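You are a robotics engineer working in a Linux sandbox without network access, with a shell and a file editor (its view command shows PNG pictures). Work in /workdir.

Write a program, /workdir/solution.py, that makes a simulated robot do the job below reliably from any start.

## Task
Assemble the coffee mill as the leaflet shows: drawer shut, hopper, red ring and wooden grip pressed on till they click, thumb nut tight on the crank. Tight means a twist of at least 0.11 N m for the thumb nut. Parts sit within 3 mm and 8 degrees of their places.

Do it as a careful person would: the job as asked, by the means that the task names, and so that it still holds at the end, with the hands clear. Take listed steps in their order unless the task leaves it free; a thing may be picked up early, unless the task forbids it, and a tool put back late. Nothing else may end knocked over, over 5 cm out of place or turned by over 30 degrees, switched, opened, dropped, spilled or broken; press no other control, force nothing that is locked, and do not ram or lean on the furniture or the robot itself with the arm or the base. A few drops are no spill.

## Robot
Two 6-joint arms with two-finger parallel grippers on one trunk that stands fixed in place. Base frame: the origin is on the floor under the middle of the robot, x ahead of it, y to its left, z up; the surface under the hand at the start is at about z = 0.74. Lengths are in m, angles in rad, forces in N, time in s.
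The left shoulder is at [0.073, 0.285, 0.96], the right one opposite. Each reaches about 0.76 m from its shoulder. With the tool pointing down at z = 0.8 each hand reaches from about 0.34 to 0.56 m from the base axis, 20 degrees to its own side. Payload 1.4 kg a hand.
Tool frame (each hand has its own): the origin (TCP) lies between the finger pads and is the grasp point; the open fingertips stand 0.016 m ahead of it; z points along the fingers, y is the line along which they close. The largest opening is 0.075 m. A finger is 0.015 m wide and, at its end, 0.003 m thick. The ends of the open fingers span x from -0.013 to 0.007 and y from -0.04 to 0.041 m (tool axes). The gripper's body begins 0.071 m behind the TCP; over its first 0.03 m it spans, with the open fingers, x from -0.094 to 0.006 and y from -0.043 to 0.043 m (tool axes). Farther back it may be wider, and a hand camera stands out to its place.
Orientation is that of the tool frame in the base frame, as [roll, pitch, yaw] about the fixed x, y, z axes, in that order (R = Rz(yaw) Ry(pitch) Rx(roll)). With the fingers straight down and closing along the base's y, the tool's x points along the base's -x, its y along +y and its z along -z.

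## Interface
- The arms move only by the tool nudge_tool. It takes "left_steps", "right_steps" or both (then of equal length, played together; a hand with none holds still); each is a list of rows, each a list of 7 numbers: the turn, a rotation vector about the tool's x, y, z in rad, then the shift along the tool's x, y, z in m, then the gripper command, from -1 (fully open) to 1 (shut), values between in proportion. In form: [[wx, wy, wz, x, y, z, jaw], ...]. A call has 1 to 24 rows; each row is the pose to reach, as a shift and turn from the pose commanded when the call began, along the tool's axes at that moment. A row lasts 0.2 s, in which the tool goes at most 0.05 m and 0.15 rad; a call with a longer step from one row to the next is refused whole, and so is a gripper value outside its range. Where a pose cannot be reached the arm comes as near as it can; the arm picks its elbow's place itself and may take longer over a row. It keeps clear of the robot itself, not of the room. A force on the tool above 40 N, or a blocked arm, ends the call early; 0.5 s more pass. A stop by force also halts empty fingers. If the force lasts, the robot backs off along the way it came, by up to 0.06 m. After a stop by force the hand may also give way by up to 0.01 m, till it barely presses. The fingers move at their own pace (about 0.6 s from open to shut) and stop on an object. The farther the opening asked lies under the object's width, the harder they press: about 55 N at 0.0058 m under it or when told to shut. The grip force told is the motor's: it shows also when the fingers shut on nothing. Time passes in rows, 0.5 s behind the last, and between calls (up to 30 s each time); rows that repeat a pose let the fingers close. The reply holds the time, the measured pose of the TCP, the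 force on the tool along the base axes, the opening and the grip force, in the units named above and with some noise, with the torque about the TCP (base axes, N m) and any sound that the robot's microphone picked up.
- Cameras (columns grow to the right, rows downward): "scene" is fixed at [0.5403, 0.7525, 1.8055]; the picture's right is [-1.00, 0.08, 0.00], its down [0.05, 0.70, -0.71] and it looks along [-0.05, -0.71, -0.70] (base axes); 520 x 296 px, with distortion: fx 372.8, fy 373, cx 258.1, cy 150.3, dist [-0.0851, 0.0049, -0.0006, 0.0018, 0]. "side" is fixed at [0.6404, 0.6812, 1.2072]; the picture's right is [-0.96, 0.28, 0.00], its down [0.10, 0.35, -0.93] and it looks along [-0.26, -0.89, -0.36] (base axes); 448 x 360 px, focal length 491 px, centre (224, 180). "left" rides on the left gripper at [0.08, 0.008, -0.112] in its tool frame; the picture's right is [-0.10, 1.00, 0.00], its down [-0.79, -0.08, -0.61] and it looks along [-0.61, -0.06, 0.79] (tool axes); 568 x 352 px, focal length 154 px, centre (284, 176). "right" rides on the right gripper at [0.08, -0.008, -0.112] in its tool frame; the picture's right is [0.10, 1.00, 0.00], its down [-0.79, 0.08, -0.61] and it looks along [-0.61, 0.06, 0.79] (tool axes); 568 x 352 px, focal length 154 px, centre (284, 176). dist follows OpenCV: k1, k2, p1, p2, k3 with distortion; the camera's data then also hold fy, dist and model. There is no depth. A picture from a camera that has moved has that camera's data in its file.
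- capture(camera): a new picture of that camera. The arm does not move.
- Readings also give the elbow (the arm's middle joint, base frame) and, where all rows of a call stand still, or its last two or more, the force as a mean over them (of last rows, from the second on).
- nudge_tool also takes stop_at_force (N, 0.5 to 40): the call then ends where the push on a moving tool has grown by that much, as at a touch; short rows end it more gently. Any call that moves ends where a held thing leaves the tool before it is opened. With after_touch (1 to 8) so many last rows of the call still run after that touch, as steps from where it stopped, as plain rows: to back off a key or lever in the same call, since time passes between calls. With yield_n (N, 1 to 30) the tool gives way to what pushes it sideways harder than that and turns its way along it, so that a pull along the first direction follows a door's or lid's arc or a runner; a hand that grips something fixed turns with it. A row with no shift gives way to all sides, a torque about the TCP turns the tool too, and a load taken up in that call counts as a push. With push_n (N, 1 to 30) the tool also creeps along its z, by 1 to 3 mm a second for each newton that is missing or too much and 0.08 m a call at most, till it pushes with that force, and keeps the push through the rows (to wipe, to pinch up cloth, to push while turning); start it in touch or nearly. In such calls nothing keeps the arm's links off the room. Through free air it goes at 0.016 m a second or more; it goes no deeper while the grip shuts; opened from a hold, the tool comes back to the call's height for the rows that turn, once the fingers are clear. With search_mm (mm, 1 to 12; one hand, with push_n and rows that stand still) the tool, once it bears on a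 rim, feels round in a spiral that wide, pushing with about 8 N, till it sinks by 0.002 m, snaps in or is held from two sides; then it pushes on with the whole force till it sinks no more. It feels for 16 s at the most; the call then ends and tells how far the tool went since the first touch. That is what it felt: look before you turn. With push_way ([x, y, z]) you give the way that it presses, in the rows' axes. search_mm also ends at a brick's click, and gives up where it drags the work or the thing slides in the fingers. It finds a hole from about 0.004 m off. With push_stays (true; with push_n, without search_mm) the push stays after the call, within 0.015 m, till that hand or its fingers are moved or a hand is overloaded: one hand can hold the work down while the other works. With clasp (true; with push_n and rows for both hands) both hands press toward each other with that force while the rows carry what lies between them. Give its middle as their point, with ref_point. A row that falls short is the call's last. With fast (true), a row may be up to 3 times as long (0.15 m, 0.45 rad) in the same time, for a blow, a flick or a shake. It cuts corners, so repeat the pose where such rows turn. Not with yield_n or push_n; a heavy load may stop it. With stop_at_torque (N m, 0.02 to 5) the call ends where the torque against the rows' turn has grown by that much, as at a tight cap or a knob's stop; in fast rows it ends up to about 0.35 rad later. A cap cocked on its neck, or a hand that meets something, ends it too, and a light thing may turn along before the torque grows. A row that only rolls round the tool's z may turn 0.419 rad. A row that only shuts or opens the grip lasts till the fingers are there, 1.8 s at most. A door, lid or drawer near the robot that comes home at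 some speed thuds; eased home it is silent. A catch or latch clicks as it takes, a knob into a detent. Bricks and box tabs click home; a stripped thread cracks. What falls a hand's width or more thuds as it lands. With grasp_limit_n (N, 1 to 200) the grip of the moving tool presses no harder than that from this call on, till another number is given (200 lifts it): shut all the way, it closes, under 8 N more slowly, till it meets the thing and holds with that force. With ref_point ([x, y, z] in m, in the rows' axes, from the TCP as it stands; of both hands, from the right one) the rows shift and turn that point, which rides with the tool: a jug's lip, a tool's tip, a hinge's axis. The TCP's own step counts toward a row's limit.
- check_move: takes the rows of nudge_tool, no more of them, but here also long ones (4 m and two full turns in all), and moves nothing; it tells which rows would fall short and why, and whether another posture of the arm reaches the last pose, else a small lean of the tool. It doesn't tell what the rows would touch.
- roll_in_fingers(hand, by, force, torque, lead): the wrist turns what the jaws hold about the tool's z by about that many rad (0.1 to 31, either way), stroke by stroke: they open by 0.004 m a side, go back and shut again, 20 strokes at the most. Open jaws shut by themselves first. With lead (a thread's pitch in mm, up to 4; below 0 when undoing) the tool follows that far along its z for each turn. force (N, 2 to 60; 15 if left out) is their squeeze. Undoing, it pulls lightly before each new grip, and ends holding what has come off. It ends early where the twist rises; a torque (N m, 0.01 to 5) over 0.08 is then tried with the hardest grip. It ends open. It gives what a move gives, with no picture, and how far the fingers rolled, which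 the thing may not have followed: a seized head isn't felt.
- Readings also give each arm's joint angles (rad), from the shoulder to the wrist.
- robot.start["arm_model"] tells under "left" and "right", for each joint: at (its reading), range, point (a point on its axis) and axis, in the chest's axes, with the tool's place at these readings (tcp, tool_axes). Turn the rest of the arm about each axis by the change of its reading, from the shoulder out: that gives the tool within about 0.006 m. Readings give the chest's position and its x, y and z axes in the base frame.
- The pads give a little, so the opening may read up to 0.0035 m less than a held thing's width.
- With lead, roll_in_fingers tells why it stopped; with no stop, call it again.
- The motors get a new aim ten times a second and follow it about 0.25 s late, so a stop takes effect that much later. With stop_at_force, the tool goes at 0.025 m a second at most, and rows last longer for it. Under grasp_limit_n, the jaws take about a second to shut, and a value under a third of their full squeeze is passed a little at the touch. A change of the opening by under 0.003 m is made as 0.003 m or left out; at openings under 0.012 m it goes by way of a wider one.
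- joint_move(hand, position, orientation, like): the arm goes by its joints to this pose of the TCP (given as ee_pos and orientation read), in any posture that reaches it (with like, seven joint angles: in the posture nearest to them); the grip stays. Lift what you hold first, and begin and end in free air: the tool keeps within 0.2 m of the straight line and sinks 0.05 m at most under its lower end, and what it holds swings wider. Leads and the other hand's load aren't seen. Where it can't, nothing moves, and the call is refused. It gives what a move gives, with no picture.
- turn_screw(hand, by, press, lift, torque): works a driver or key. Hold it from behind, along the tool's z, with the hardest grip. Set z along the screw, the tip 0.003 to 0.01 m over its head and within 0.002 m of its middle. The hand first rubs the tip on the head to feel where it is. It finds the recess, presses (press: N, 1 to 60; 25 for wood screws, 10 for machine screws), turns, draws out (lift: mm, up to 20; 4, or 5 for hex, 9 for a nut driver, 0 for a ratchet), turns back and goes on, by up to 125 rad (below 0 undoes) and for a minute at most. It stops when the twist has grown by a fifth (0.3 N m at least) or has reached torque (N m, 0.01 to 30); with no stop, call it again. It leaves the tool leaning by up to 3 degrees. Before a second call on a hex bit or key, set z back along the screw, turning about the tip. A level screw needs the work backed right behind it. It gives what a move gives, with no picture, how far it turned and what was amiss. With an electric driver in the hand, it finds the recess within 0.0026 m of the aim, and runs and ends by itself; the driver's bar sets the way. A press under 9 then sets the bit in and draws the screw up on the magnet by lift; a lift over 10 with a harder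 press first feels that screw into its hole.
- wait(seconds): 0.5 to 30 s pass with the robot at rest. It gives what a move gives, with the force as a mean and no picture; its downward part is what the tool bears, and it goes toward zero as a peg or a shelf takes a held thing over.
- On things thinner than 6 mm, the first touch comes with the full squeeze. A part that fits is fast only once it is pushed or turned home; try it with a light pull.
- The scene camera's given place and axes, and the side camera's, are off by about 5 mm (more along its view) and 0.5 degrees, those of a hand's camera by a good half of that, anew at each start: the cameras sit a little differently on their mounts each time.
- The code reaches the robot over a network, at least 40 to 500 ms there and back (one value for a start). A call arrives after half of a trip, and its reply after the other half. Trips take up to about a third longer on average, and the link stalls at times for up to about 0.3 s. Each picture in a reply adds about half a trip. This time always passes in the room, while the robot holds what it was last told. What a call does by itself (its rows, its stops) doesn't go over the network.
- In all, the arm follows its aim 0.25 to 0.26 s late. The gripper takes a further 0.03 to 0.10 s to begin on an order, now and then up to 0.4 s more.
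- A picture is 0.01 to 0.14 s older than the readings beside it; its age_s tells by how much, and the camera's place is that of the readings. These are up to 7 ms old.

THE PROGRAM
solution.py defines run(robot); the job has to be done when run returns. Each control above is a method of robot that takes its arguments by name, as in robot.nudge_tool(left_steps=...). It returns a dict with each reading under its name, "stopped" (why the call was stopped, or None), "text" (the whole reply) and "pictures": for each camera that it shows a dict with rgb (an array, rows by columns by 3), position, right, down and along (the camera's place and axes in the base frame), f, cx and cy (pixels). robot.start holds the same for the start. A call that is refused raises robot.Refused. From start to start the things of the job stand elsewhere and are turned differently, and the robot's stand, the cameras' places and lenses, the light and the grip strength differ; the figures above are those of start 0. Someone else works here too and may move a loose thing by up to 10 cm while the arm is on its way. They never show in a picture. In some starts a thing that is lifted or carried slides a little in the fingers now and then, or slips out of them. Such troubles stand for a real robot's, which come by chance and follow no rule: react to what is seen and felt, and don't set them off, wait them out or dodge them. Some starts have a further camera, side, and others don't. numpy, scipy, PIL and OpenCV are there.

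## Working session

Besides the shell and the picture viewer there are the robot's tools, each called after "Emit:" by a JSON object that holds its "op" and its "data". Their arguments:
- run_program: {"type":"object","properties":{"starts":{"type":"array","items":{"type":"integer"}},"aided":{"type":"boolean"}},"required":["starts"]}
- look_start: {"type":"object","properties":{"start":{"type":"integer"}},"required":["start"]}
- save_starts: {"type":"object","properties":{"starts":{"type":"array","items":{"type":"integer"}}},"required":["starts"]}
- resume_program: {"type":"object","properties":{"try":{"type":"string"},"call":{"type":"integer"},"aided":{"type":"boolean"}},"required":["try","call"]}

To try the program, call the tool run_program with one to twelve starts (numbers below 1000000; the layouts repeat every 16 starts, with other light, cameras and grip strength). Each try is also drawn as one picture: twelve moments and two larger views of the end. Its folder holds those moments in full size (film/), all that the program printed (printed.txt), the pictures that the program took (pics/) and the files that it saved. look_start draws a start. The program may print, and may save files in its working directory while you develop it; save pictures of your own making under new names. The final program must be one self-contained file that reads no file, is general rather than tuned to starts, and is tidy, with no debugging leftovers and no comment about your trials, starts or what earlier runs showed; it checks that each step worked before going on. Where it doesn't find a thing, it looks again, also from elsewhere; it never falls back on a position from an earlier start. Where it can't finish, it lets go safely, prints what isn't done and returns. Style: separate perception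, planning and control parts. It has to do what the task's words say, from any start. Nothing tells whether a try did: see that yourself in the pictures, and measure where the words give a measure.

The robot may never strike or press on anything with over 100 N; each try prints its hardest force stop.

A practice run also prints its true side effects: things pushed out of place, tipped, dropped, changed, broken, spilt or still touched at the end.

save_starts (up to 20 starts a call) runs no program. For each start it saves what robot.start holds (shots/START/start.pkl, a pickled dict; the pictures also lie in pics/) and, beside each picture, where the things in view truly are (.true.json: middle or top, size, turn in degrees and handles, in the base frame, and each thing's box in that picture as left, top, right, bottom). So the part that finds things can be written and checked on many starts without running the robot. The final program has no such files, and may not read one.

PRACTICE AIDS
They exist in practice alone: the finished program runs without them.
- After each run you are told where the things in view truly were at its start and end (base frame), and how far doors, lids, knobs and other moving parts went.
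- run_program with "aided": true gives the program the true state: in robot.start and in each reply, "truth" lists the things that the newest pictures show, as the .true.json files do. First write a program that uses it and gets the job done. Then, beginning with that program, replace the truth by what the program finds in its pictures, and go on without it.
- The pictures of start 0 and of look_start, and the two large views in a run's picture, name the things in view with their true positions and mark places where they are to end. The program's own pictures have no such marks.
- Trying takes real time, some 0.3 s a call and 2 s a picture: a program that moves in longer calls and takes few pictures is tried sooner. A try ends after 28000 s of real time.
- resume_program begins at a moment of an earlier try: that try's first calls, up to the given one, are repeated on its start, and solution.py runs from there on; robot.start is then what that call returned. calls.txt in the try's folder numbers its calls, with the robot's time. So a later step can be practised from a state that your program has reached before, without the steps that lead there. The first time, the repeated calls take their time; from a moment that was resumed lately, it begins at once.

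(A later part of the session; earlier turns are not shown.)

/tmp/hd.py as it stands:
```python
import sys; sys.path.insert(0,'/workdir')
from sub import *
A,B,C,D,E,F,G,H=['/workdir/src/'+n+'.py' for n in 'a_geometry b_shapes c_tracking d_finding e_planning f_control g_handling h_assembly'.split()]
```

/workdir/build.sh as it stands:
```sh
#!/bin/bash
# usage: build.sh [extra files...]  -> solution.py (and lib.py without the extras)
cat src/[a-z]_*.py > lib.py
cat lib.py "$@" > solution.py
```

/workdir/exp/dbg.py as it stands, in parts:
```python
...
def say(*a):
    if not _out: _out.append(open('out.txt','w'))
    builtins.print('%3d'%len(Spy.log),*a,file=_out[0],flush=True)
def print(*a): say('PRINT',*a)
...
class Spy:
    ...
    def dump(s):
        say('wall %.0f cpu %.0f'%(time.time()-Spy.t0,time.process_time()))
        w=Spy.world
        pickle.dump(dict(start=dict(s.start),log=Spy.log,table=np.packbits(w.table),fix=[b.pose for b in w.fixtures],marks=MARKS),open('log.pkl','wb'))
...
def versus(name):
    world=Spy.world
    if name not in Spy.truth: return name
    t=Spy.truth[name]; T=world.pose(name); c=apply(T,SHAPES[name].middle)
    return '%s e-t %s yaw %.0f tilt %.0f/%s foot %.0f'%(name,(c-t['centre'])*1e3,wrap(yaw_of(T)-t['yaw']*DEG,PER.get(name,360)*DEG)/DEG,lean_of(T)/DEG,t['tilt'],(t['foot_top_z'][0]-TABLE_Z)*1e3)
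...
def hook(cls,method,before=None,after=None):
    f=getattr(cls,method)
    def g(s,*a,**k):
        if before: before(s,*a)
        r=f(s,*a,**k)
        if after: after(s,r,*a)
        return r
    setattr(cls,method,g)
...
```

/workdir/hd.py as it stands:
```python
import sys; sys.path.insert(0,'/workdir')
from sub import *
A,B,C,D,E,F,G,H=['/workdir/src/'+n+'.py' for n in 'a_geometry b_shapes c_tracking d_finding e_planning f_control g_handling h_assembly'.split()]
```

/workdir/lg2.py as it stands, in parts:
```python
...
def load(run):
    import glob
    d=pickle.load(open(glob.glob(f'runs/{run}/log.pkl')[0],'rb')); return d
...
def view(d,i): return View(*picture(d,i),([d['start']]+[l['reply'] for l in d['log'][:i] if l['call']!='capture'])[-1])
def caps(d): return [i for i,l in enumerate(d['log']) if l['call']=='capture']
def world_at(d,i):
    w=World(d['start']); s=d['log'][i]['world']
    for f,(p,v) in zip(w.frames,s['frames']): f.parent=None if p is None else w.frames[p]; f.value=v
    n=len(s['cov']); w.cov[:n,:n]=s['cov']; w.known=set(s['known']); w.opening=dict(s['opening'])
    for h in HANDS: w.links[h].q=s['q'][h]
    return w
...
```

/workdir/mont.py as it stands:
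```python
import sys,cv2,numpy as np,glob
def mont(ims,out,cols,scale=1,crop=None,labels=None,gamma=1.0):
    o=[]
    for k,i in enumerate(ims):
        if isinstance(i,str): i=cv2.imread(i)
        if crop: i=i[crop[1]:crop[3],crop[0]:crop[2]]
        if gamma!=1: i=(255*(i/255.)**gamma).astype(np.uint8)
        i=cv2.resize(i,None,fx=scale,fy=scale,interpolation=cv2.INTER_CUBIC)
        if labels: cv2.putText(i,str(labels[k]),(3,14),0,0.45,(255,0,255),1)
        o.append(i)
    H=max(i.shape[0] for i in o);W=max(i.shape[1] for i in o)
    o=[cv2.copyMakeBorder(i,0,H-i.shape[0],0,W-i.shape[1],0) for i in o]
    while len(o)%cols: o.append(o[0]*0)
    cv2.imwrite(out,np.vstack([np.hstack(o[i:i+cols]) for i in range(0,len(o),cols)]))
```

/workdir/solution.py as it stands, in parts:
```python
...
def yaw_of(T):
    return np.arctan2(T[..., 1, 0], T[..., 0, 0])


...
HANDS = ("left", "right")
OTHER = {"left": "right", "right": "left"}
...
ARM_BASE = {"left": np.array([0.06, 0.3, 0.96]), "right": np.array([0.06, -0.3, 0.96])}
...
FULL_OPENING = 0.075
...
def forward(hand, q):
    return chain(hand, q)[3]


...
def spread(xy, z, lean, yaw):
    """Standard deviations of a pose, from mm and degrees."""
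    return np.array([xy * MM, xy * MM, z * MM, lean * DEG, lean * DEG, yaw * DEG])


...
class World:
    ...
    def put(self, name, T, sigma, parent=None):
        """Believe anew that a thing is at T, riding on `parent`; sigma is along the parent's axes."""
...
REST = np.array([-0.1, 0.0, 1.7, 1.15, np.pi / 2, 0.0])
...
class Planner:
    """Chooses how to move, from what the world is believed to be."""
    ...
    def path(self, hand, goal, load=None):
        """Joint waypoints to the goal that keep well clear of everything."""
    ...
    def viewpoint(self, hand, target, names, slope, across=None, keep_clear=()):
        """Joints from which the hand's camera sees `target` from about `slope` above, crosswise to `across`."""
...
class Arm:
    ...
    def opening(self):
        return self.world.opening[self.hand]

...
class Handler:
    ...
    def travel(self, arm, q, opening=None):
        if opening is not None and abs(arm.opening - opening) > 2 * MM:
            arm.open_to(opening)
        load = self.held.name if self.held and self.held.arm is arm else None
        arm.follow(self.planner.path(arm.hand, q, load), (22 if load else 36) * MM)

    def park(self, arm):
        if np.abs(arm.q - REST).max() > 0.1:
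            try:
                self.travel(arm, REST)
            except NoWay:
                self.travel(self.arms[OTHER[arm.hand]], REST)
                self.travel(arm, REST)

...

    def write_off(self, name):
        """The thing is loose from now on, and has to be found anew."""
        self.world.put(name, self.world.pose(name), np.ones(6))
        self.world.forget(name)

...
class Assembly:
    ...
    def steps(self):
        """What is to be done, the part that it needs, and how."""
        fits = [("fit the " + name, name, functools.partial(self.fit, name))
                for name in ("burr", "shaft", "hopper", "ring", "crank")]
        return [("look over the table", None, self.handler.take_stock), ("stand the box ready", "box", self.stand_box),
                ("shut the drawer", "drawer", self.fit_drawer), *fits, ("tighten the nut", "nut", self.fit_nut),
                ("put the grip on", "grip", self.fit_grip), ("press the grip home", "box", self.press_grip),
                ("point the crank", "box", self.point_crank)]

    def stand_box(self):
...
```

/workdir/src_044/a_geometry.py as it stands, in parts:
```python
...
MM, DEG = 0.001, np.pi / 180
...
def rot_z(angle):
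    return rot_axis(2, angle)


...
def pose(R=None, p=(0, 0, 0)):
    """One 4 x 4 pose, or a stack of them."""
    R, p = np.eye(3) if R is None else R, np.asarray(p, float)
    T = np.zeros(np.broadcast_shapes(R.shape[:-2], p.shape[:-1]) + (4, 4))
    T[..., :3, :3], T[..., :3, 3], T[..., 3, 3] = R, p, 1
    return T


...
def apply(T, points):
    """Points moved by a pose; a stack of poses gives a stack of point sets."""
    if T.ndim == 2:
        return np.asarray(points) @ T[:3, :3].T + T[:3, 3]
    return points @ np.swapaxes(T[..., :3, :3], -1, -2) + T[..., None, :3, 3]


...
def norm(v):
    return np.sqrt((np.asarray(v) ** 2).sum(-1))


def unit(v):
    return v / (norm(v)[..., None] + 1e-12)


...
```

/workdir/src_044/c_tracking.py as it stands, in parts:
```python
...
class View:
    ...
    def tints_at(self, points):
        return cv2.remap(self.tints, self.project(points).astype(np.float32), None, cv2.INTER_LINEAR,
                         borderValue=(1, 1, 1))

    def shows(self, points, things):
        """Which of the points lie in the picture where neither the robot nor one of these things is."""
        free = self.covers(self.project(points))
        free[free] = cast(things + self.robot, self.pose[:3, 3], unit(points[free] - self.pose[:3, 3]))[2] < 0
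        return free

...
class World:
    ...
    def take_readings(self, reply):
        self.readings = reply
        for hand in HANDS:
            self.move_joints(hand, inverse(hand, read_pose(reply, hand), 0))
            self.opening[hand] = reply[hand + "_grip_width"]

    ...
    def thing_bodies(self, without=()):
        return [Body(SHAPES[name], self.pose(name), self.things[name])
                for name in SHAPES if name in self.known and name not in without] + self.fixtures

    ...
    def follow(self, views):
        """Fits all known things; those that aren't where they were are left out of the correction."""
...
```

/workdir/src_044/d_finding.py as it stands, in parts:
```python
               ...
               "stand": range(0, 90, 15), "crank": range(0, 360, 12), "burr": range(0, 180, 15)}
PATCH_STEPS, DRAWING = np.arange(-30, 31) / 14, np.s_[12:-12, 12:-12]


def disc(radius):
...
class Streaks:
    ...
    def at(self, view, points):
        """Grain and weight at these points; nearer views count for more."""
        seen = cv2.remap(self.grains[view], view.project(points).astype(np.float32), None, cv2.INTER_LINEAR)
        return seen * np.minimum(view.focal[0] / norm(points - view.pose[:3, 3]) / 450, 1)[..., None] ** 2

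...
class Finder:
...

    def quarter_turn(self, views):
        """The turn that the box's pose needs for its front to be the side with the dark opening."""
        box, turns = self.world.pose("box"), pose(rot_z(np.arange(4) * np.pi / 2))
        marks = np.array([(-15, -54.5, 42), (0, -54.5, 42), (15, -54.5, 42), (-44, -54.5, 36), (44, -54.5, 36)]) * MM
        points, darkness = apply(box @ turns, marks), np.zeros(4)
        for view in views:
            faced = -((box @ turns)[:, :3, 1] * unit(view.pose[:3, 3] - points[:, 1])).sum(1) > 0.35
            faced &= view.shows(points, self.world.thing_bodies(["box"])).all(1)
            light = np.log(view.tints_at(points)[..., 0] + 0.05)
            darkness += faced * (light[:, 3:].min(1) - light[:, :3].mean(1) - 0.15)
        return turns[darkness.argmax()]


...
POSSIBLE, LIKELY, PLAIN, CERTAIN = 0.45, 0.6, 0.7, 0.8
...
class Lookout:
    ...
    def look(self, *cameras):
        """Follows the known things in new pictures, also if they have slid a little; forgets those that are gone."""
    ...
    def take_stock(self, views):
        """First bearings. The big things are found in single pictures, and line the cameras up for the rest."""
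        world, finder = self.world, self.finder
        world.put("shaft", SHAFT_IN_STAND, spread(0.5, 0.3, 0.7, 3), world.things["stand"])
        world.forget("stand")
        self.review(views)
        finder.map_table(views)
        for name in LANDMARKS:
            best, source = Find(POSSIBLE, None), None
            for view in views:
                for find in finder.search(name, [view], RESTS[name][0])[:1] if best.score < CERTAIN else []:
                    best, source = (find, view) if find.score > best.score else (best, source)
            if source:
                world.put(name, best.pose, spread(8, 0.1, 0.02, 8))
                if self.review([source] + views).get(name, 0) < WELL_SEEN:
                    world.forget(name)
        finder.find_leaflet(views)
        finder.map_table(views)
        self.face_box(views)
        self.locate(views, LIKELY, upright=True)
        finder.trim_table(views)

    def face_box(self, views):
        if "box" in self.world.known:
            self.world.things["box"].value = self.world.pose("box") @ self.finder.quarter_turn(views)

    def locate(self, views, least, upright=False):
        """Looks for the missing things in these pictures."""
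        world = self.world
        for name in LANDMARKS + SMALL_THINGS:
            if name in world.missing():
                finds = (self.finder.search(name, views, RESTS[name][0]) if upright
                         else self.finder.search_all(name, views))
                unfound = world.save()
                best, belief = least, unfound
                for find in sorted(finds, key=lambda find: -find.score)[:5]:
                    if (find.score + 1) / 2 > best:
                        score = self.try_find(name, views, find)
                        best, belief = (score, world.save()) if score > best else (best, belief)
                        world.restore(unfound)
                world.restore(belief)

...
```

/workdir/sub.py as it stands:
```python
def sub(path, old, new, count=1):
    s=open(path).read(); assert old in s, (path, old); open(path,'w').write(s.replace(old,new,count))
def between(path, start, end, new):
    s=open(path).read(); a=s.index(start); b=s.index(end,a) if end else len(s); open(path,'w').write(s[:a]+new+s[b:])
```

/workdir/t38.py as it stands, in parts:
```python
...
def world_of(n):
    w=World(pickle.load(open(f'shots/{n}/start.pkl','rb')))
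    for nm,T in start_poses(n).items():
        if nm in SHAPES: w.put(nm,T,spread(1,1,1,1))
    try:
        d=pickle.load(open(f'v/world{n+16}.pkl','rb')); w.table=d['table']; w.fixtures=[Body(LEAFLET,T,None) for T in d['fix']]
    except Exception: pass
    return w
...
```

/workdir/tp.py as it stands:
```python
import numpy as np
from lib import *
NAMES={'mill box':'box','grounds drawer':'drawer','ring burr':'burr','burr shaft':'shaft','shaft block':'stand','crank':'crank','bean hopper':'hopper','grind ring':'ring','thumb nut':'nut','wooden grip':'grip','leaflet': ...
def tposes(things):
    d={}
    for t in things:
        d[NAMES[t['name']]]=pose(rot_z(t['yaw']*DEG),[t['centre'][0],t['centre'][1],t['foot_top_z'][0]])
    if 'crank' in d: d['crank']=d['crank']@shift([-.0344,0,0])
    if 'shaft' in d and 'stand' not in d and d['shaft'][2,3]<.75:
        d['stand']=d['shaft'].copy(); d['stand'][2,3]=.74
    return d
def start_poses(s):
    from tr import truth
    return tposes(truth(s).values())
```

View /workdir/v/m.png

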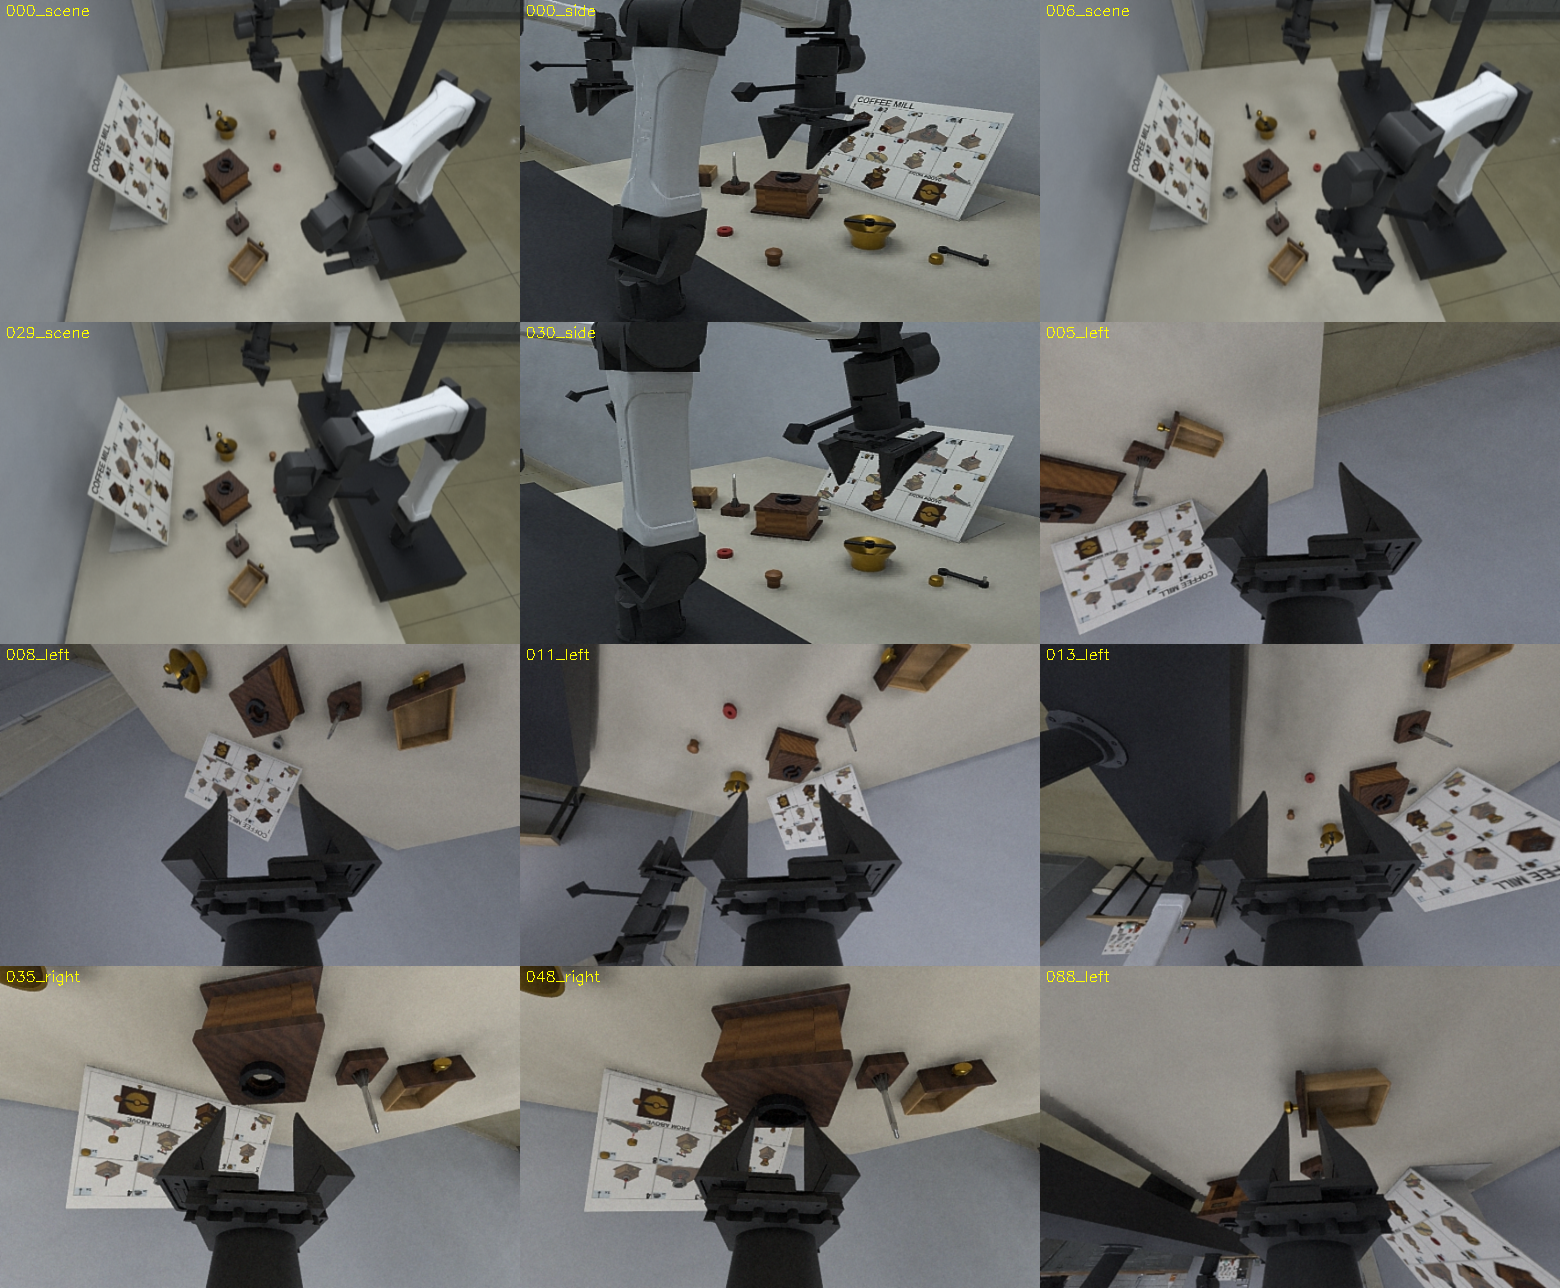

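```bash
cd /workdir && cat lg.py | head -50; ls runs/*/log.pkl | wc -l; ls runs/*/log.pkl | cut -d/ -f2 | cut -d_ -f1 | uniq -c | tail -14 | tr '\n' ' '; sed -n '/^class View/,/^class World/p' src/c_tracking.py | head -90
```

```text
import pickle,numpy as np
def load(run): return pickle.load(open(f'runs/{run}/log.pkl','rb'))
def caps(run,tag=None): return [l for l in load(run) if l['kind']=='cap' and (tag is None or l['tag']==tag)]
def ims(run,tag): return [l['r']['pictures'][l['hand']]['rgb'][::-1,::-1,::-1].copy() for l in caps(run,tag)]
64
      1 011       1 012       1 013       1 015       1 016       1 017       1 018      12 019       2 020       2 026       8 039      10 040       2 042       6 043 class View:
    """One picture with its lens; `pose` is the best estimate of where the camera was."""

    def __init__(self, camera, picture, readings):
        self.camera, self.readings = camera, readings
        self.image = picture["rgb"].astype(np.float32)
        self.size = np.array(self.image.shape[1::-1])
        self.focal = np.array([picture["f"], picture.get("fy", picture["f"])])
        self.centre = np.array([picture["cx"], picture["cy"]]) - 0.5
        self.lens = picture.get("dist")
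        self.pose = stated_pose(picture)
        self.robot = []
        self.image *= WHITE / self.table_colour()

    def table_colour(self):
        pixels = np.c_[tuple(grid(np.arange(0, self.size[0], 6), np.arange(0, self.size[1], 6)))]
        working = (np.abs(self.on_plane(pixels, TABLE_Z)[:, :2] - [0.47, 0]) < [0.22, 0.45]).all(1)
        colours = self.image[tuple((pixels[working] if working.sum() > 150 else pixels).T[::-1])]
        return np.median(colours[colours.sum(1) >= 0.7 * np.percentile(colours.sum(1), 85)], axis=0) + 1

    def tints(self):
        """The colours as parts of the colour that the table has nearby."""
        table = is_bare(self.image / WHITE)[..., None].astype(np.float32)
        sums = cv2.GaussianBlur(np.dstack([self.image * table, table]), (0, 0), 20)
        return self.image / ((sums[..., :3] + 0.01 * WHITE) / (sums[..., 3:] + 0.01))

    def grain(self):
        """How thin lines run at each pixel: cosine and sine of twice their angle, the smaller the fainter they are."""
        grey = self.image.mean(-1)
        behind = cv2.medianBlur(grey.clip(0, 255).astype(np.uint8), 21).astype(np.float32)
        dy, dx = np.gradient(cv2.GaussianBlur((grey - behind) / WHITE, (0, 0), 0.6))
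        sums = cv2.GaussianBlur(np.dstack([dy * dy - dx * dx, -2 * dx * dy, dx * dx + dy * dy]), (0, 0), 1.2)
        return sums[..., :2] / (sums[..., 2:] + 0.03 ** 2)

    def tints_at(self, points):
        return cv2.remap(self.tints, self.project(points).astype(np.float32), None, cv2.INTER_LINEAR,
                         borderValue=(1, 1, 1))

    def shows(self, points, things):
        """Which of the points lie in the picture where neither the robot nor one of these things is."""
        free = self.covers(self.project(points))
        free[free] = cast(things + self.robot, self.pose[:3, 3], unit(points[free] - self.pose[:3, 3]))[2] < 0
        return free

    def on_plane(self, pixels, height):
        """Where the rays through these pixels come down to that height; far away if they don't."""
        rays, eye = self.rays(pixels), self.pose[:3, 3]
        return eye + rays * ((height - eye[2]) / np.minimum(rays[:, 2:], -0.01))

    def bend(self, xy):
        """The lens's distortion of points on the unit plane."""
        k1, k2, p1, p2, k3 = self.lens
        x, y = xy[..., 0], xy[..., 1]
        rr = np.minimum(x * x + y * y, 1.5 * ((self.size / 2 / self.focal) ** 2).sum())
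        skew = np.stack([2 * p1 * x * y + p2 * (rr + 2 * x * x), p1 * (rr + 2 * y * y) + 2 * p2 * x * y], -1)
        return xy * (rr * (k1 + rr * (k2 + rr * k3)))[..., None] + np.clip(skew, -0.05, 0.05)

    def local(self, points):
        return (points - self.pose[:3, 3]) @ self.pose[:3, :3]

    def project(self, points):
        q = self.local(points)
        xy = np.where(q[..., 2:] > 0.015, q[..., :2] / np.maximum(q[..., 2:], 0.015), 50.0)
        if self.lens is not None:
            xy = xy + self.bend(xy)
        return xy * self.focal + self.centre

    def rays(self, pixels):
        xy = seen = (pixels - self.centre) / self.focal
        for _ in range(0 if self.lens is None else 5):
            xy = seen - self.bend(xy)
        return unit(np.c_[xy, np.ones(len(xy))] @ self.pose[:3, :3].T)

    def covers(self, pixels, border=3):
        return ((pixels >= border) & (pixels <= self.size - 1 - border)).all(-1)

    def slopes(self, line):
        """How far each outline point moves along its normal (px) with a twist of the scene."""
        q, n = self.local(line.points), line.normals * self.focal
        g = (np.c_[n, -(n * q[:, :2]).sum(1) / q[:, 2]] / q[:, 2:]) @ self.pose[:3, :3].T
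        return np.c_[g, np.cross(line.points, g)]


def outline(view, bodies, wanted):
    """Where the bodies with the indices `wanted` should show a change of material."""
    eye, found = view.pose[:3, 3], [np.zeros((0, 10))]
    for k in wanted:
        shape, T, _ = bodies[k]
```

```bash
cd /workdir && sed -n '/^class World/,$p' src/c_tracking.py; grep -ln "log.pkl" t*.py | tr '\n' ' '; cat t36.py | head -40
```

```text
class World:
    """What is believed about the arms and the things, and how surely."""

    def __init__(self, start):
        self.frames, self.cov = [], np.zeros((0, 0))
        self.links, self.tools, self.cameras, self.mounts, self.opening = {}, {}, {}, {}, {}
        for hand in HANDS:
            base = self.add(Frame("base", None, pose(rot_y(-0.015), ARM_BASE[hand])), spread(7, 5, 0.6, 0.2))
            self.links[hand] = self.add(Linkage(hand, base), [.015, .025, .025, .05, .04, .04, .01, .015, .06, .08])
            self.tools[hand] = self.add(Frame(hand, self.links[hand], np.eye(4)), PLAY)
            self.mounts[hand] = inv(read_pose(start, hand)) @ stated_pose(start["pictures"][hand])
            self.cameras[hand] = self.add(Frame("camera", self.tools[hand], self.mounts[hand]), spread(3, 3, .3, .3))
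        for name, picture in start["pictures"].items():
            if name not in HANDS:
                self.cameras[name] = self.add(Frame("camera", None, stated_pose(picture)), spread(7, 7, 0.5, 0.5))
        self.things = {name: self.add(Frame(name, None, np.eye(4)), np.ones(6)) for name in SHAPES}
        self.known, self.fixtures = set(), []
        self.table = np.ones(TABLE_GRID.shape[:2], bool)
        self.take_readings(start)

    def add(self, frame, sigma):
        frame.slot = slice(len(self.cov), len(self.cov) + frame.size)
        self.frames.append(frame)
        self.cov = np.pad(self.cov, (0, frame.size))
        self.cov[frame.slot, frame.slot] = np.diag(np.square(sigma))
        return frame

    def pose(self, name):
        return self.things[name].pose

    def tool(self, hand):
        return self.tools[hand].pose

    def put(self, name, T, sigma, parent=None):
        """Believe anew that a thing is at T, riding on `parent`; sigma is along the parent's axes."""
        frame = self.things[name]
        frame.parent = parent
        frame.value = inv(frame.parent_pose()) @ T
        self.cov[frame.slot] = self.cov[:, frame.slot] = 0
        self.known.update(self.group(name))
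        self.loosen(name, sigma)

    def forget(self, name):
        self.known.difference_update(self.group(name))

    def loose(self):
        """The things that are neither held nor ride on another."""
        return [name for name, frame in self.things.items() if frame.parent is None]

    def missing(self):
        return [name for name in self.loose() if name not in self.known]

    def holder(self, name):
        return next((hand for hand in HANDS if self.things[name].parent is self.tools[hand]), None)

    def loosen(self, name, sigma):
        slot = self.things[name].slot
        self.cov[slot, slot] += np.diag(np.square(sigma) + 1e-12)

    def take_readings(self, reply):
        self.readings = reply
        for hand in HANDS:
            self.move_joints(hand, inverse(hand, read_pose(reply, hand), 0))
            self.opening[hand] = reply[hand + "_grip_width"]

    def move_joints(self, hand, q):
        """The small error that the arm's model leaves over fades as the posture changes."""
        link, play = self.links[hand], self.tools[hand]
        way = np.abs(q - link.q).max()
        kept = np.exp(-way / 0.4 - min(way / 0.06, 0.06))
        link.q = q
        play.value = twisted(np.eye(4), kept * difference(play.value, np.eye(4)))
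        self.cov[play.slot] *= kept
        self.cov[:, play.slot] *= kept
        self.cov[play.slot, play.slot] += (1 - kept ** 2) * np.diag(PLAY ** 2)

    def joints_for(self, hand, T):
        """The joint readings at which the tool truly is at T (one pose or a stack)."""
        link = self.links[hand]
        q = inverse(hand, inv(link.mounting()) @ T @ inv(self.tools[hand].value))
        return q - link.misreading(q - link.misreading(q))

    def arm_shapes(self, hand, q, opening):
        """An arm's pieces from the fingers up, where they truly are for one or many joint readings."""
        link = self.links[hand]
        shoulder, elbow, wrist, tool = chain(hand, link.true_joints(q))
        pieces = hand_shapes(tool, opening) + [(WRIST_MOTORS, wrist), (LIMB, limb_pose(elbow, wrist[..., :3, 3])),
                                               (LIMB, limb_pose(shoulder, elbow))]
        return [(shape, link.mounting() @ T) for shape, T in pieces]

    def arm_bodies(self, hand):
        pieces = hand_shapes(self.tool(hand), self.opening[hand])
        pieces += self.arm_shapes(hand, self.links[hand].q, 0)[len(pieces):]
        return [Body(shape, T, None) for shape, T in pieces]

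    def robot_bodies(self, camera):
        """The robot as a camera sees it; only a hand's own fingers are followed."""
        bodies = [Body(TRUNK, np.eye(4), None)]
        for hand in HANDS:
            arm = self.arm_bodies(hand)
            bodies += [b._replace(frame=self.tools[hand]) for b in arm[:2]] + [arm[2]] if hand == camera else arm
        return bodies

    def on_table(self, points):
        """Which of the stacked point sets lie wholly over the table."""
        cells = np.clip((points - TABLE_GRID[0, 0])[..., :2] // CELL, 0, np.array(self.table.shape) - 1).astype(int)
        return self.table[cells[..., 0], cells[..., 1]].all(-1)

    def thing_bodies(self, without=()):
        return [Body(SHAPES[name], self.pose(name), self.things[name])
                for name in SHAPES if name in self.known and name not in without] + self.fixtures

    def group(self, name):
        """The thing and all that rides on it."""
        return [name] + [rider for other, frame in self.things.items() if frame.parent is self.things[name]
                         for rider in self.group(other)]

    def motion(self, frame):
        """The twist of a frame for a step in each of the filter's unknowns."""
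        S = np.zeros((6, len(self.cov)))
        while frame is not None:
            S[:, frame.slot] = frame.effect()
            frame = frame.parent
        return S

    def save(self):
        return [(f.parent, f.value) for f in self.frames], self.cov.copy(), set(self.known)

    def restore(self, saved):
        for frame, (parent, value) in zip(self.frames, saved[0]):
            frame.parent, frame.value = parent, value
        self.cov, self.known = saved[1].copy(), set(saved[2])

    def sightings(self, view, names, narrowing):
        """The edges that one picture shows near the outlines, for each followed frame."""
        view.pose = self.cameras[view.camera].pose
        bodies = self.thing_bodies() + self.robot_bodies(view.camera)
        line = outline(view, bodies, [k for k, b in enumerate(bodies) if b.frame and b.frame.name in names])
        unsure = (line.inside == ROBOT) | ((line.inside == LID) & (line.outside == CHERRY))
        line = Outline(*(a[~unsure] for a in line))
        slopes, camera = view.slopes(line), self.motion(self.cameras[view.camera])
        groups, reach = [], np.full(len(slopes), 2.0)
        for frame in dict.fromkeys(bodies[k].frame for k in line.owners):
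            own = np.isin(line.owners, [k for k, b in enumerate(bodies) if b.frame is frame])
            if own.sum() >= 5:
                S = self.motion(frame) - camera
                doubt = np.sqrt(((slopes[own] @ (S @ self.cov @ S.T)) * slopes[own]).sum(1))
                reach[own] = np.maximum(np.minimum(2.5 * doubt, 16) * narrowing, 2)
                groups.append((frame.name, own, S))
        if not groups:
            return []
        offset, clarity = find_edges(view, line, reach)
        return [Sighting(name, S, np.c_[slopes[own], line.normals[own], np.ones(own.sum())],
                         offset[own], clarity[own], reach[own], (line.inside[own] != STEEL) + 0.25)
                for name, own, S in groups]

    def fit(self, views, names):
        """Corrects the belief by the outlines of `names`; tells for each how much of it was seen in place."""
        prior, total = np.linalg.inv(self.cov), np.zeros(len(self.cov))
        for round_ in range(9):
            seen = [s for view in views for s in self.sightings(view, names, 0.65 ** round_)]
            step = np.zeros(len(total))
            for strictness in (1, 2, 3, 3):
                H, b = prior.copy(), -prior @ total
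                for sighting in seen:
                    own_H, own_b = sighting.equations(step, strictness)
                    H, b = H + own_H, b + own_b
                step = np.linalg.solve(H, b)
            for frame in self.frames:
                frame.correct(step[frame.slot])
            total += step
            if all(s.reach.max() <= 2 and np.abs(s.moved(step)).mean() < 0.25 for s in seen):
                break
        cov = np.linalg.inv(H)
        self.cov = (cov + cov.T) / 2
        counts = {}
        for sighting in seen:
            counts[sighting.name] = counts.get(sighting.name, 0) + sighting.count(step)
        return {name: hits / points for name, (hits, points) in counts.items() if points >= FEW_POINTS}

    def follow(self, views):
        """Fits all known things; those that aren't where they were are left out of the correction."""
        names, saved, matches = self.known | set(HANDS), self.save(), {}
        while True:
            matches.update(self.fit(views, names))
            missing = {name for name in names if matches.get(name, 1) < WELL_SEEN}
            if not missing:
                break
            names -= missing
            self.restore(saved)
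        for view in views:
            view.pose, view.robot = self.cameras[view.camera].pose, self.robot_bodies(view.camera)
        return matches


class Sighting(namedtuple("Sighting", "name motion slopes offset clarity reach weight")):
    """The edges found for one frame in one picture. They share a small unknown shift and swelling."""

    def moved(self, step):
        return self.slopes[:, :6] @ (self.motion @ step)

    def equations(self, step, strictness):
        miss = (self.offset - self.moved(step)) * strictness / (self.reach + 0.5)
        weighted = self.slopes.T * (self.clarity / (1 + miss ** 2) ** 2 / (EDGE_NOISE * self.reach / 2) ** 2)
        H, b = weighted @ self.slopes, weighted @ self.offset
        shared = H[:6, 6:] @ np.linalg.inv(H[6:, 6:] + np.diag(EDGE_BIAS ** -2))
        return self.motion.T @ (H[:6, :6] - shared @ H[6:, :6]) @ self.motion, self.motion.T @ (b[:6] - shared @ b[6:])

    def count(self, step):
        hit = (np.abs(self.offset - self.moved(step)) < 1) & (self.clarity > 0.15)
        return np.array([self.weight[hit].sum(), self.weight.sum()])


t11.py t35.py t37.py # hub offset (true) from the shaft axis at every arm call while the crank is being fitted
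import sys,glob,re
from lg2 import *
for run in sorted(glob.glob('runs/'+sys.argv[1])):
    run=run[5:]
    try: d=load(run)
    except Exception: continue
    t=open('runs/'+run+'/out.txt').read()
    al=[int(x) for x in re.findall(r'(\d+)   aligned \[.*?\] crank',t)]; ins=[(int(a),b) for a,b in re.findall(r'(\d+)   inserted left (\S+) crank',t)]
    for a,(b,left) in zip(al,ins):
        o=[]
        for i in range(a-1,b):
            T=truth_at(d,i); c,s=T['crank'],T['shaft']; y=c['yaw']*DEG; u=np.array([np.cos(y),np.sin(y)]); v=np.array([-u[1],u[0]])
            h=np.array(c['centre'][:2])+u*0.03445-s['centre'][:2]
            o.append('(%.1f %.1f z%.0f)'%(h@u*1e3,h@v*1e3,c['foot_top_z'][0]*1e3-740))
        print(run[4:],left,len(o),' '.join(o[:int(sys.argv[2])]))
```

```bash
cd /workdir && cat lg2.py; nproc
```

```text
import pickle,cv2,numpy as np
from tp import *
from mont import mont
np.set_printoptions(precision=2,suppress=True,linewidth=200)
def load(run):
    import glob
    d=pickle.load(open(glob.glob(f'runs/{run}/log.pkl')[0],'rb')); return d
def picture(d,i):
    (c,p),=d['log'][i]['reply']['pictures'].items()
    return c,{**p,'rgb':cv2.imdecode(p['rgb'],1)}
def view(d,i): return View(*picture(d,i),([d['start']]+[l['reply'] for l in d['log'][:i] if l['call']!='capture'])[-1])
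def caps(d): return [i for i,l in enumerate(d['log']) if l['call']=='capture']
def world_at(d,i):
    w=World(d['start']); s=d['log'][i]['world']
    for f,(p,v) in zip(w.frames,s['frames']): f.parent=None if p is None else w.frames[p]; f.value=v
    n=len(s['cov']); w.cov[:n,:n]=s['cov']; w.known=set(s['known']); w.opening=dict(s['opening'])
    for h in HANDS: w.links[h].q=s['q'][h]
    return w
def crop(v,w,centre,half=45,scale=4,draw=False,gamma=.6):
    v.pose=w.cameras[v.camera].pose
    c=v.project(np.array([centre]))[0]
    up=v.project(np.array([centre])+[0,0,.01])[0]-c; a=np.degrees(np.arctan2(up[0],-up[1]))
    M=cv2.getRotationMatrix2D(tuple(map(float,c)),float(a),scale); M[:,2]+=half*scale-c
    im=cv2.warpAffine((255*np.clip(v.image[...,::-1]/255,0,1)**gamma).astype(np.uint8),M,(int(2*half*scale),)*2,flags=cv2.INTER_CUBIC)
    if draw:
        bodies=w.thing_bodies()+w.robot_bodies(v.camera)
        line=outline(v,bodies,[k for k,b in enumerate(bodies) if b.frame])
        if len(line.pixels):
          off,cl=find_edges(v,line,np.full(len(line.pixels),2.5)); f=lambda p:tuple((M[:,:2]@p+M[:,2]).round().astype(int))
          for p,n,o,c in zip(line.pixels,line.normals,off,cl):
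            if draw>1 and c>.15: cv2.line(im,f(p),f(p+n*o*3),(0,0,255))
            cv2.circle(im,f(p),1 if scale>3 else 0,(0,255,0) if c>.15 else (255,0,0),-1)
    return im
def truth_at(d,i):
    t={}
    for l in [dict(reply=d['start'])]+d['log'][:i+1]: t.update({NAMES[x['name']]:x for x in l['reply'].get('truth') or []})
    return t
def strip(run,calls,name,half=45,scale=3,draw=0,out='v/a.png',cols=4,point=None):
    d=load(run) if isinstance(run,str) else run; ims=[];lab=[]
    for i in calls:
        if d['log'][i]['call']!='capture': continue
        w=world_at(d,i); v=view(d,i); t=truth_at(d,i)
        c=point if point is not None else t[name]['centre'] if name in t else apply(w.pose(name),SHAPES[name].middle)
        ims.append(crop(v,w,np.array(c),half,scale,draw)); lab.append('%d %s'%(i+1,v.camera))
    mont(ims,out,cols,labels=lab)
def full_world(d,i):
    w=world_at(d,i); w.table=np.unpackbits(d['table'])[:w.table.size].reshape(w.table.shape)>0
    w.fixtures=[Body(LEAFLET,T,None) for T in d['fix']]; w.readings=view(d,i).readings
    return w
def groups(d,first=28):
    g=[]
    for i in caps(d):
        if i<first: continue
        if g and g[-1][-1]==i-1 and np.array_equal(d['log'][i]['world']['cov'],d['log'][i-1]['world']['cov']) and d['log'][i]['world']['known']==d['log'][i-1]['world']['known']: g[-1].append(i)
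        else: g.append([i])
    return g
def err(w,t,name):
    T=w.pose(name); c=apply(T,SHAPES[name].middle)
    return (c-t[name]['centre'])*1e3
def aims_at(d,upto):
    """commanded joints after call number upto"""
    m=max((m for m in d['marks'].values() if m['call']<=upto),key=lambda m:m['call'])
    T={h:forward(h,m['arms'][h][0]) for h in HANDS}; jaw={h:m['arms'][h][2] for h in HANDS}
    for l in d['log'][m['call']:upto]:
        for h in HANDS:
            if h+'_steps' in l['args']:
                r=l['args'][h+'_steps'][-1]; T[h]=T[h]@pose(rot_exp(r[:3]),r[3:6]); jaw[h]=r[6]
                if l['reply']['stopped']: T[h]=read_pose(l['reply'],h)
    return {h:inverse(h,T[h]) for h in HANDS},jaw,{h:m['arms'][h][1] for h in HANDS}
2
```

```bash
cd /workdir && cat > t39.py <<'E'
import sys,glob
from lg2 import *
rows=[]
for run in sorted(glob.glob('runs/03[9]_*')+glob.glob('runs/04[03]_*')+glob.glob('runs/019_*'))[::1]:
    run=run[5:]
    try: d=load(run)
    except Exception: continue
    if 'marks' not in d or not d['log'] or 'world' not in d['log'][0]: continue
    cs=caps(d); first=next((i for i in cs if d['log'][i]['world'] and 'box' in d['log'][i]['world']['known']),None)
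    if first is None or first>40: continue
    for i in cs:
        try:
            w=world_at(d,max(i,first)); v=view(d,i)
        except Exception as e: break
        if w.things['drawer'].parent is w.things['box']: break
        w.take_readings(v.readings); m=w.follow([v])
        box=w.pose('box'); turns=pose(rot_z(np.arange(4)*np.pi/2))
        marks=np.array([(-15,-54.5,42),(0,-54.5,42),(15,-54.5,42),(-44,-54.5,36),(44,-54.5,36)])*MM
        pts=apply(box@turns,marks)
        cos=-((box@turns)[:,:3,1]*unit(v.pose[:3,3]-pts[:,1])).sum(1)
        ok=v.shows(pts,w.thing_bodies(['box'])).all(1)
        light=np.log(v.tints_at(pts)[...,0]+.05); dk=light[:,3:].min(1)-light[:,:3].mean(1)
        s=unit(v.pose[:3,3]-pts[:,1])
        for k in range(4):
            if ok[k] and cos[k]>.15: rows.append((run,i,v.camera,k,cos[k],dk[k],np.degrees(np.arcsin(s[k,2])),v.focal[0]*.066/norm(v.pose[:3,3]-pts[k,1]),m.get('box',-1)))
pickle.dump(rows,open('v/dark.pkl','wb')); print(len(rows),len({r[0] for r in rows}))
E
time python t39.py; python - <<'E'
import pickle,numpy as np
np.set_printoptions(precision=2,suppress=True,linewidth=200)
rows=pickle.load(open('/workdir/v/dark.pkl','rb'))
for cam in (('scene',),('side',),('left','right')):
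  for lo,hi in ((.15,.35),(.35,.55),(.55,1)):
    for f in (1,0):
        x=np.array([r[5] for r in rows if r[2] in cam and lo<r[4]<=hi and (r[3]==0)==f])
        if len(x): print(cam[0],lo,hi,'front' if f else 'other',len(x),np.percentile(x,[0,5,50,95,100]))
E
```

```text
787 24
scene 0.15 0.35 front 5 [0.71 0.74 0.88 0.97 0.98]
scene 0.15 0.35 other 48 [-0.12 -0.1  -0.03  0.01  0.04]
scene 0.35 0.55 front 43 [0.6  0.6  0.83 0.99 1.  ]
scene 0.35 0.55 other 27 [-0.09 -0.08 -0.05  0.01  0.85]
scene 0.55 1 front 25 [0.81 0.91 0.97 1.35 1.37]
scene 0.55 1 other 21 [-0.13 -0.13 -0.02  0.01  0.02]
side 0.15 0.35 front 1 [1.11 1.11 1.11 1.11 1.11]
side 0.15 0.35 other 12 [-0.43 -0.24 -0.02  0.05  0.06]
side 0.35 0.55 other 4 [-0.11 -0.11 -0.11 -0.08 -0.07]
side 0.55 1 front 3 [1.02 1.03 1.14 1.36 1.39]
side 0.55 1 other 34 [-0.72 -0.17 -0.09 -0.    0.05]
left 0.15 0.35 front 47 [0.43 0.54 0.84 1.13 1.21]
left 0.15 0.35 other 217 [-0.78 -0.17 -0.08  0.01  0.08]
left 0.35 0.55 front 39 [0.77 0.82 1.01 1.31 1.41]
left 0.35 0.55 other 118 [-0.3  -0.16 -0.06  0.    0.12]
left 0.55 1 front 32 [0.08 1.07 1.34 1.71 1.79]
left 0.55 1 other 111 [-0.29 -0.17 -0.09 -0.02  0.01]
real	3m13.123s
user	4m45.430s
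sys	0m1.859s
```

```bash
cd /workdir && python - <<'E'
import pickle,numpy as np
rows=pickle.load(open('/workdir/v/dark.pkl','rb'))
for r in rows:
    if (r[3]==0 and r[5]<.5) or (r[3] and r[5]>.1): print(r[:4],np.round(r[4:],2))
E
python - <<'E'
from hd import *
between(D,"    def quarter_turn(self, views):","\n\n# =====","""    def darkness(self, views):
        \"\"\"For each side of the box: over 0 if it shows the dark opening, under 0 if plain wood, 0 if it isn't seen.\"\"\"
        sides = self.world.pose("box") @ QUARTER_TURNS
        marks = np.array([(-15, -54.5, 42), (0, -54.5, 42), (15, -54.5, 42), (-44, -54.5, 36), (44, -54.5, 36)]) * MM
        points, darkness = apply(sides, marks), np.zeros(4)
        for view in views:
            faced = -(sides[:, :3, 1] * unit(view.pose[:3, 3] - points[:, 1])).sum(1) > 0.2
            faced &= view.shows(points, self.world.thing_bodies(["box"])).all(1)
            light = np.log(view.tints_at(points)[..., 0] + 0.05)
            darkness += faced * (light[:, 3:].min(1) - light[:, :3].mean(1) - 0.3)
        return darkness
""")
sub(D,"""PATCH_STEPS, DRAWING = np.arange(-30, 31) / 14, np.s_[12:-12, 12:-12]
""","""PATCH_STEPS, DRAWING = np.arange(-30, 31) / 14, np.s_[12:-12, 12:-12]
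QUARTER_TURNS = pose(rot_z(np.arange(4) * np.pi / 2))
""")
sub(D,"""        self.face_box(views)
        self.locate(views, LIKELY""","""        if "box" in world.known:
            self.face_box(views)
        self.locate(views, LIKELY""")
between(D,"    def face_box(self, views):","    def locate(","""    def face_box(self, views):
        \"\"\"Takes the likeliest side for the box's front; tells whether the opening was seen there.\"\"\"
        darkness = self.finder.darkness(views)
        self.world.things["box"].value = self.world.pose("box") @ QUARTER_TURNS[darkness.argmax()]
        return darkness.max() > 0

""")
sub(G,"""    def write_off(self, name):""","""    def find_opening(self):
        \"\"\"Looks at the box's sides in turn, till one is seen to have the opening.\"\"\"
        views = self.look(*self.world.cameras)
        for side in self.world.pose("box") @ QUARTER_TURNS:
            if self.lookout.face_box(views):
                return
            point = apply(side, np.array([0, -72, 36]) * MM)
            arm = min(self.arms.values(), key=lambda arm: (ARM_BASE[arm.hand] - point) @ side[:3, 1])
            with contextlib.suppress(NoWay):
                self.park(self.arms[OTHER[arm.hand]])
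                self.travel(arm, self.planner.viewpoint(arm.hand, point, [], 0.5, yaw_of(side)), FULL_OPENING)
                views += self.look(arm.hand)
        self.lookout.face_box(views)

    def write_off(self, name):""")
sub(H,"""("stand the box ready", "box", self.stand_box),
                ("shut the drawer", "drawer", self.fit_drawer), *fits, ("tighten the nut", "nut", self.fit_nut),
                ("put the grip on", "grip", self.fit_grip), ("press the grip home", "box", self.press_grip),
                ("point the crank", "box", self.point_crank)]""","""("stand the box ready", "box", self.stand_box),
                ("find the box's opening", "box", self.handler.find_opening),
                ("shut the drawer", "drawer", self.fit_drawer), *fits, ("tighten the nut", "nut", self.fit_nut),
                ("put the grip on", "grip", self.fit_grip), ("press the grip home", "box", self.press_grip),
                ("point the crank", "box", self.point_crank)]""")
E
sed -n '/def darkness/,/^# Perception: looking/p' src/d_finding.py | tail -8; ./build.sh; cp v/final_044.py solution.py
cat > t40.py <<'E'
from t38 import *
w=world_of(9); p=Planner(w)
for h in HANDS: w.links[h].q=REST.copy()
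for x,y in ((.3,.075),(.3,-.075),(.36,0)):
  o=[]
  for yaw in range(0,360,30):
    w.put('box',at('box',x,y,yaw),spread(1,1,1,1)); side=w.pose('box'); point=apply(side,np.array([0,-72,36])*MM)
    hand=min(HANDS,key=lambda h:(ARM_BASE[h]-point)@side[:3,1])
    try:
        q=p.viewpoint(hand,point,[],.5,yaw_of(side)); p.path(hand,q); eye=(forward(hand,q)@w.mounts[hand])[:3,3]; s=eye-apply(side,np.array([0,-54,42])*MM)
        o.append('%d%s:%.2f/%.0f'%(yaw,hand[0],-unit(s)@side[:3,1],norm(s)*100))
    except NoWay as e: o.append('%d%s:NO'%(yaw,hand[0]))
  print(x,y,*o)
E
python t40.py
```

```text
('039_start47', 27, 'right', 0) [ 0.15  0.43 41.63 21.25  0.97]
('040_start42', 30, 'left', 0) [ 0.83  0.08 32.36 17.31 -1.  ]
('040_start42', 31, 'scene', 2) [ 0.52  0.85 56.47 20.33 -1.  ]
('040_start47', 27, 'right', 0) [ 0.15  0.49 41.61 21.24  0.94]
('040_start51', 42, 'left', 2) [ 0.45  0.12 53.72 68.84  0.3 ]
            faced &= view.shows(points, self.world.thing_bodies(["box"])).all(1)
            light = np.log(view.tints_at(points)[..., 0] + 0.05)
            darkness += faced * (light[:, 3:].min(1) - light[:, :3].mean(1) - 0.3)
        return darkness


# ======================================================================================
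# Perception: looking
0.3 0.075 0r:0.91/19 30r:0.90/19 60r:0.86/19 90l:0.43/18 120l:0.74/23 150l:0.82/19 180l:0.91/19 210l:0.78/23 240l:0.68/23 270l:0.67/23 300r:0.67/23 330r:0.75/23
0.3 -0.075 0r:0.91/19 30r:0.90/23 60r:0.77/16 90l:0.65/19 120l:0.86/19 150l:0.90/19 180l:0.91/19 210l:0.75/23 240l:0.67/23 270l:0.66/23 300r:0.68/23 330r:0.78/23
0.36 0 0r:0.90/19 30r:0.91/19 60r:0.79/19 90l:0.24/18 120l:0.78/23 150l:0.91/19 180l:0.90/19 210l:0.91/23 240l:0.68/23 270l:0.68/23 300r:0.68/23 330r:0.91/23
```

```bash
cd /workdir && python - <<'E'
from hd import *
between(G,"    def find_opening(self):","    def write_off(","""    def find_opening(self):
        \"\"\"Looks at the box's sides in turn, till one is seen to have the opening.\"\"\"
        views = []
        for side in self.world.pose("box") @ QUARTER_TURNS:
            point = apply(side, np.array([0, -72, 36]) * MM)
            arm = min(self.arms.values(), key=lambda arm: (ARM_BASE[arm.hand] - point) @ side[:3, 1])
            with contextlib.suppress(NoWay):
                self.park(self.arms[OTHER[arm.hand]])
                self.travel(arm, self.planner.viewpoint(arm.hand, point, [], 0.5, yaw_of(side)), FULL_OPENING)
                views += self.look(arm.hand)
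                if self.lookout.face_box(views):
                    return

""")
E
cat > exp/x10.py <<'E'

STOP_AT="fit the burr"
hook(Finder,"darkness",after=lambda s,r,v: say("DARK",np.round(r*100),versus("box")))
E
./build.sh exp/dbg.py exp/x10.py
```

```text
(no output)
```

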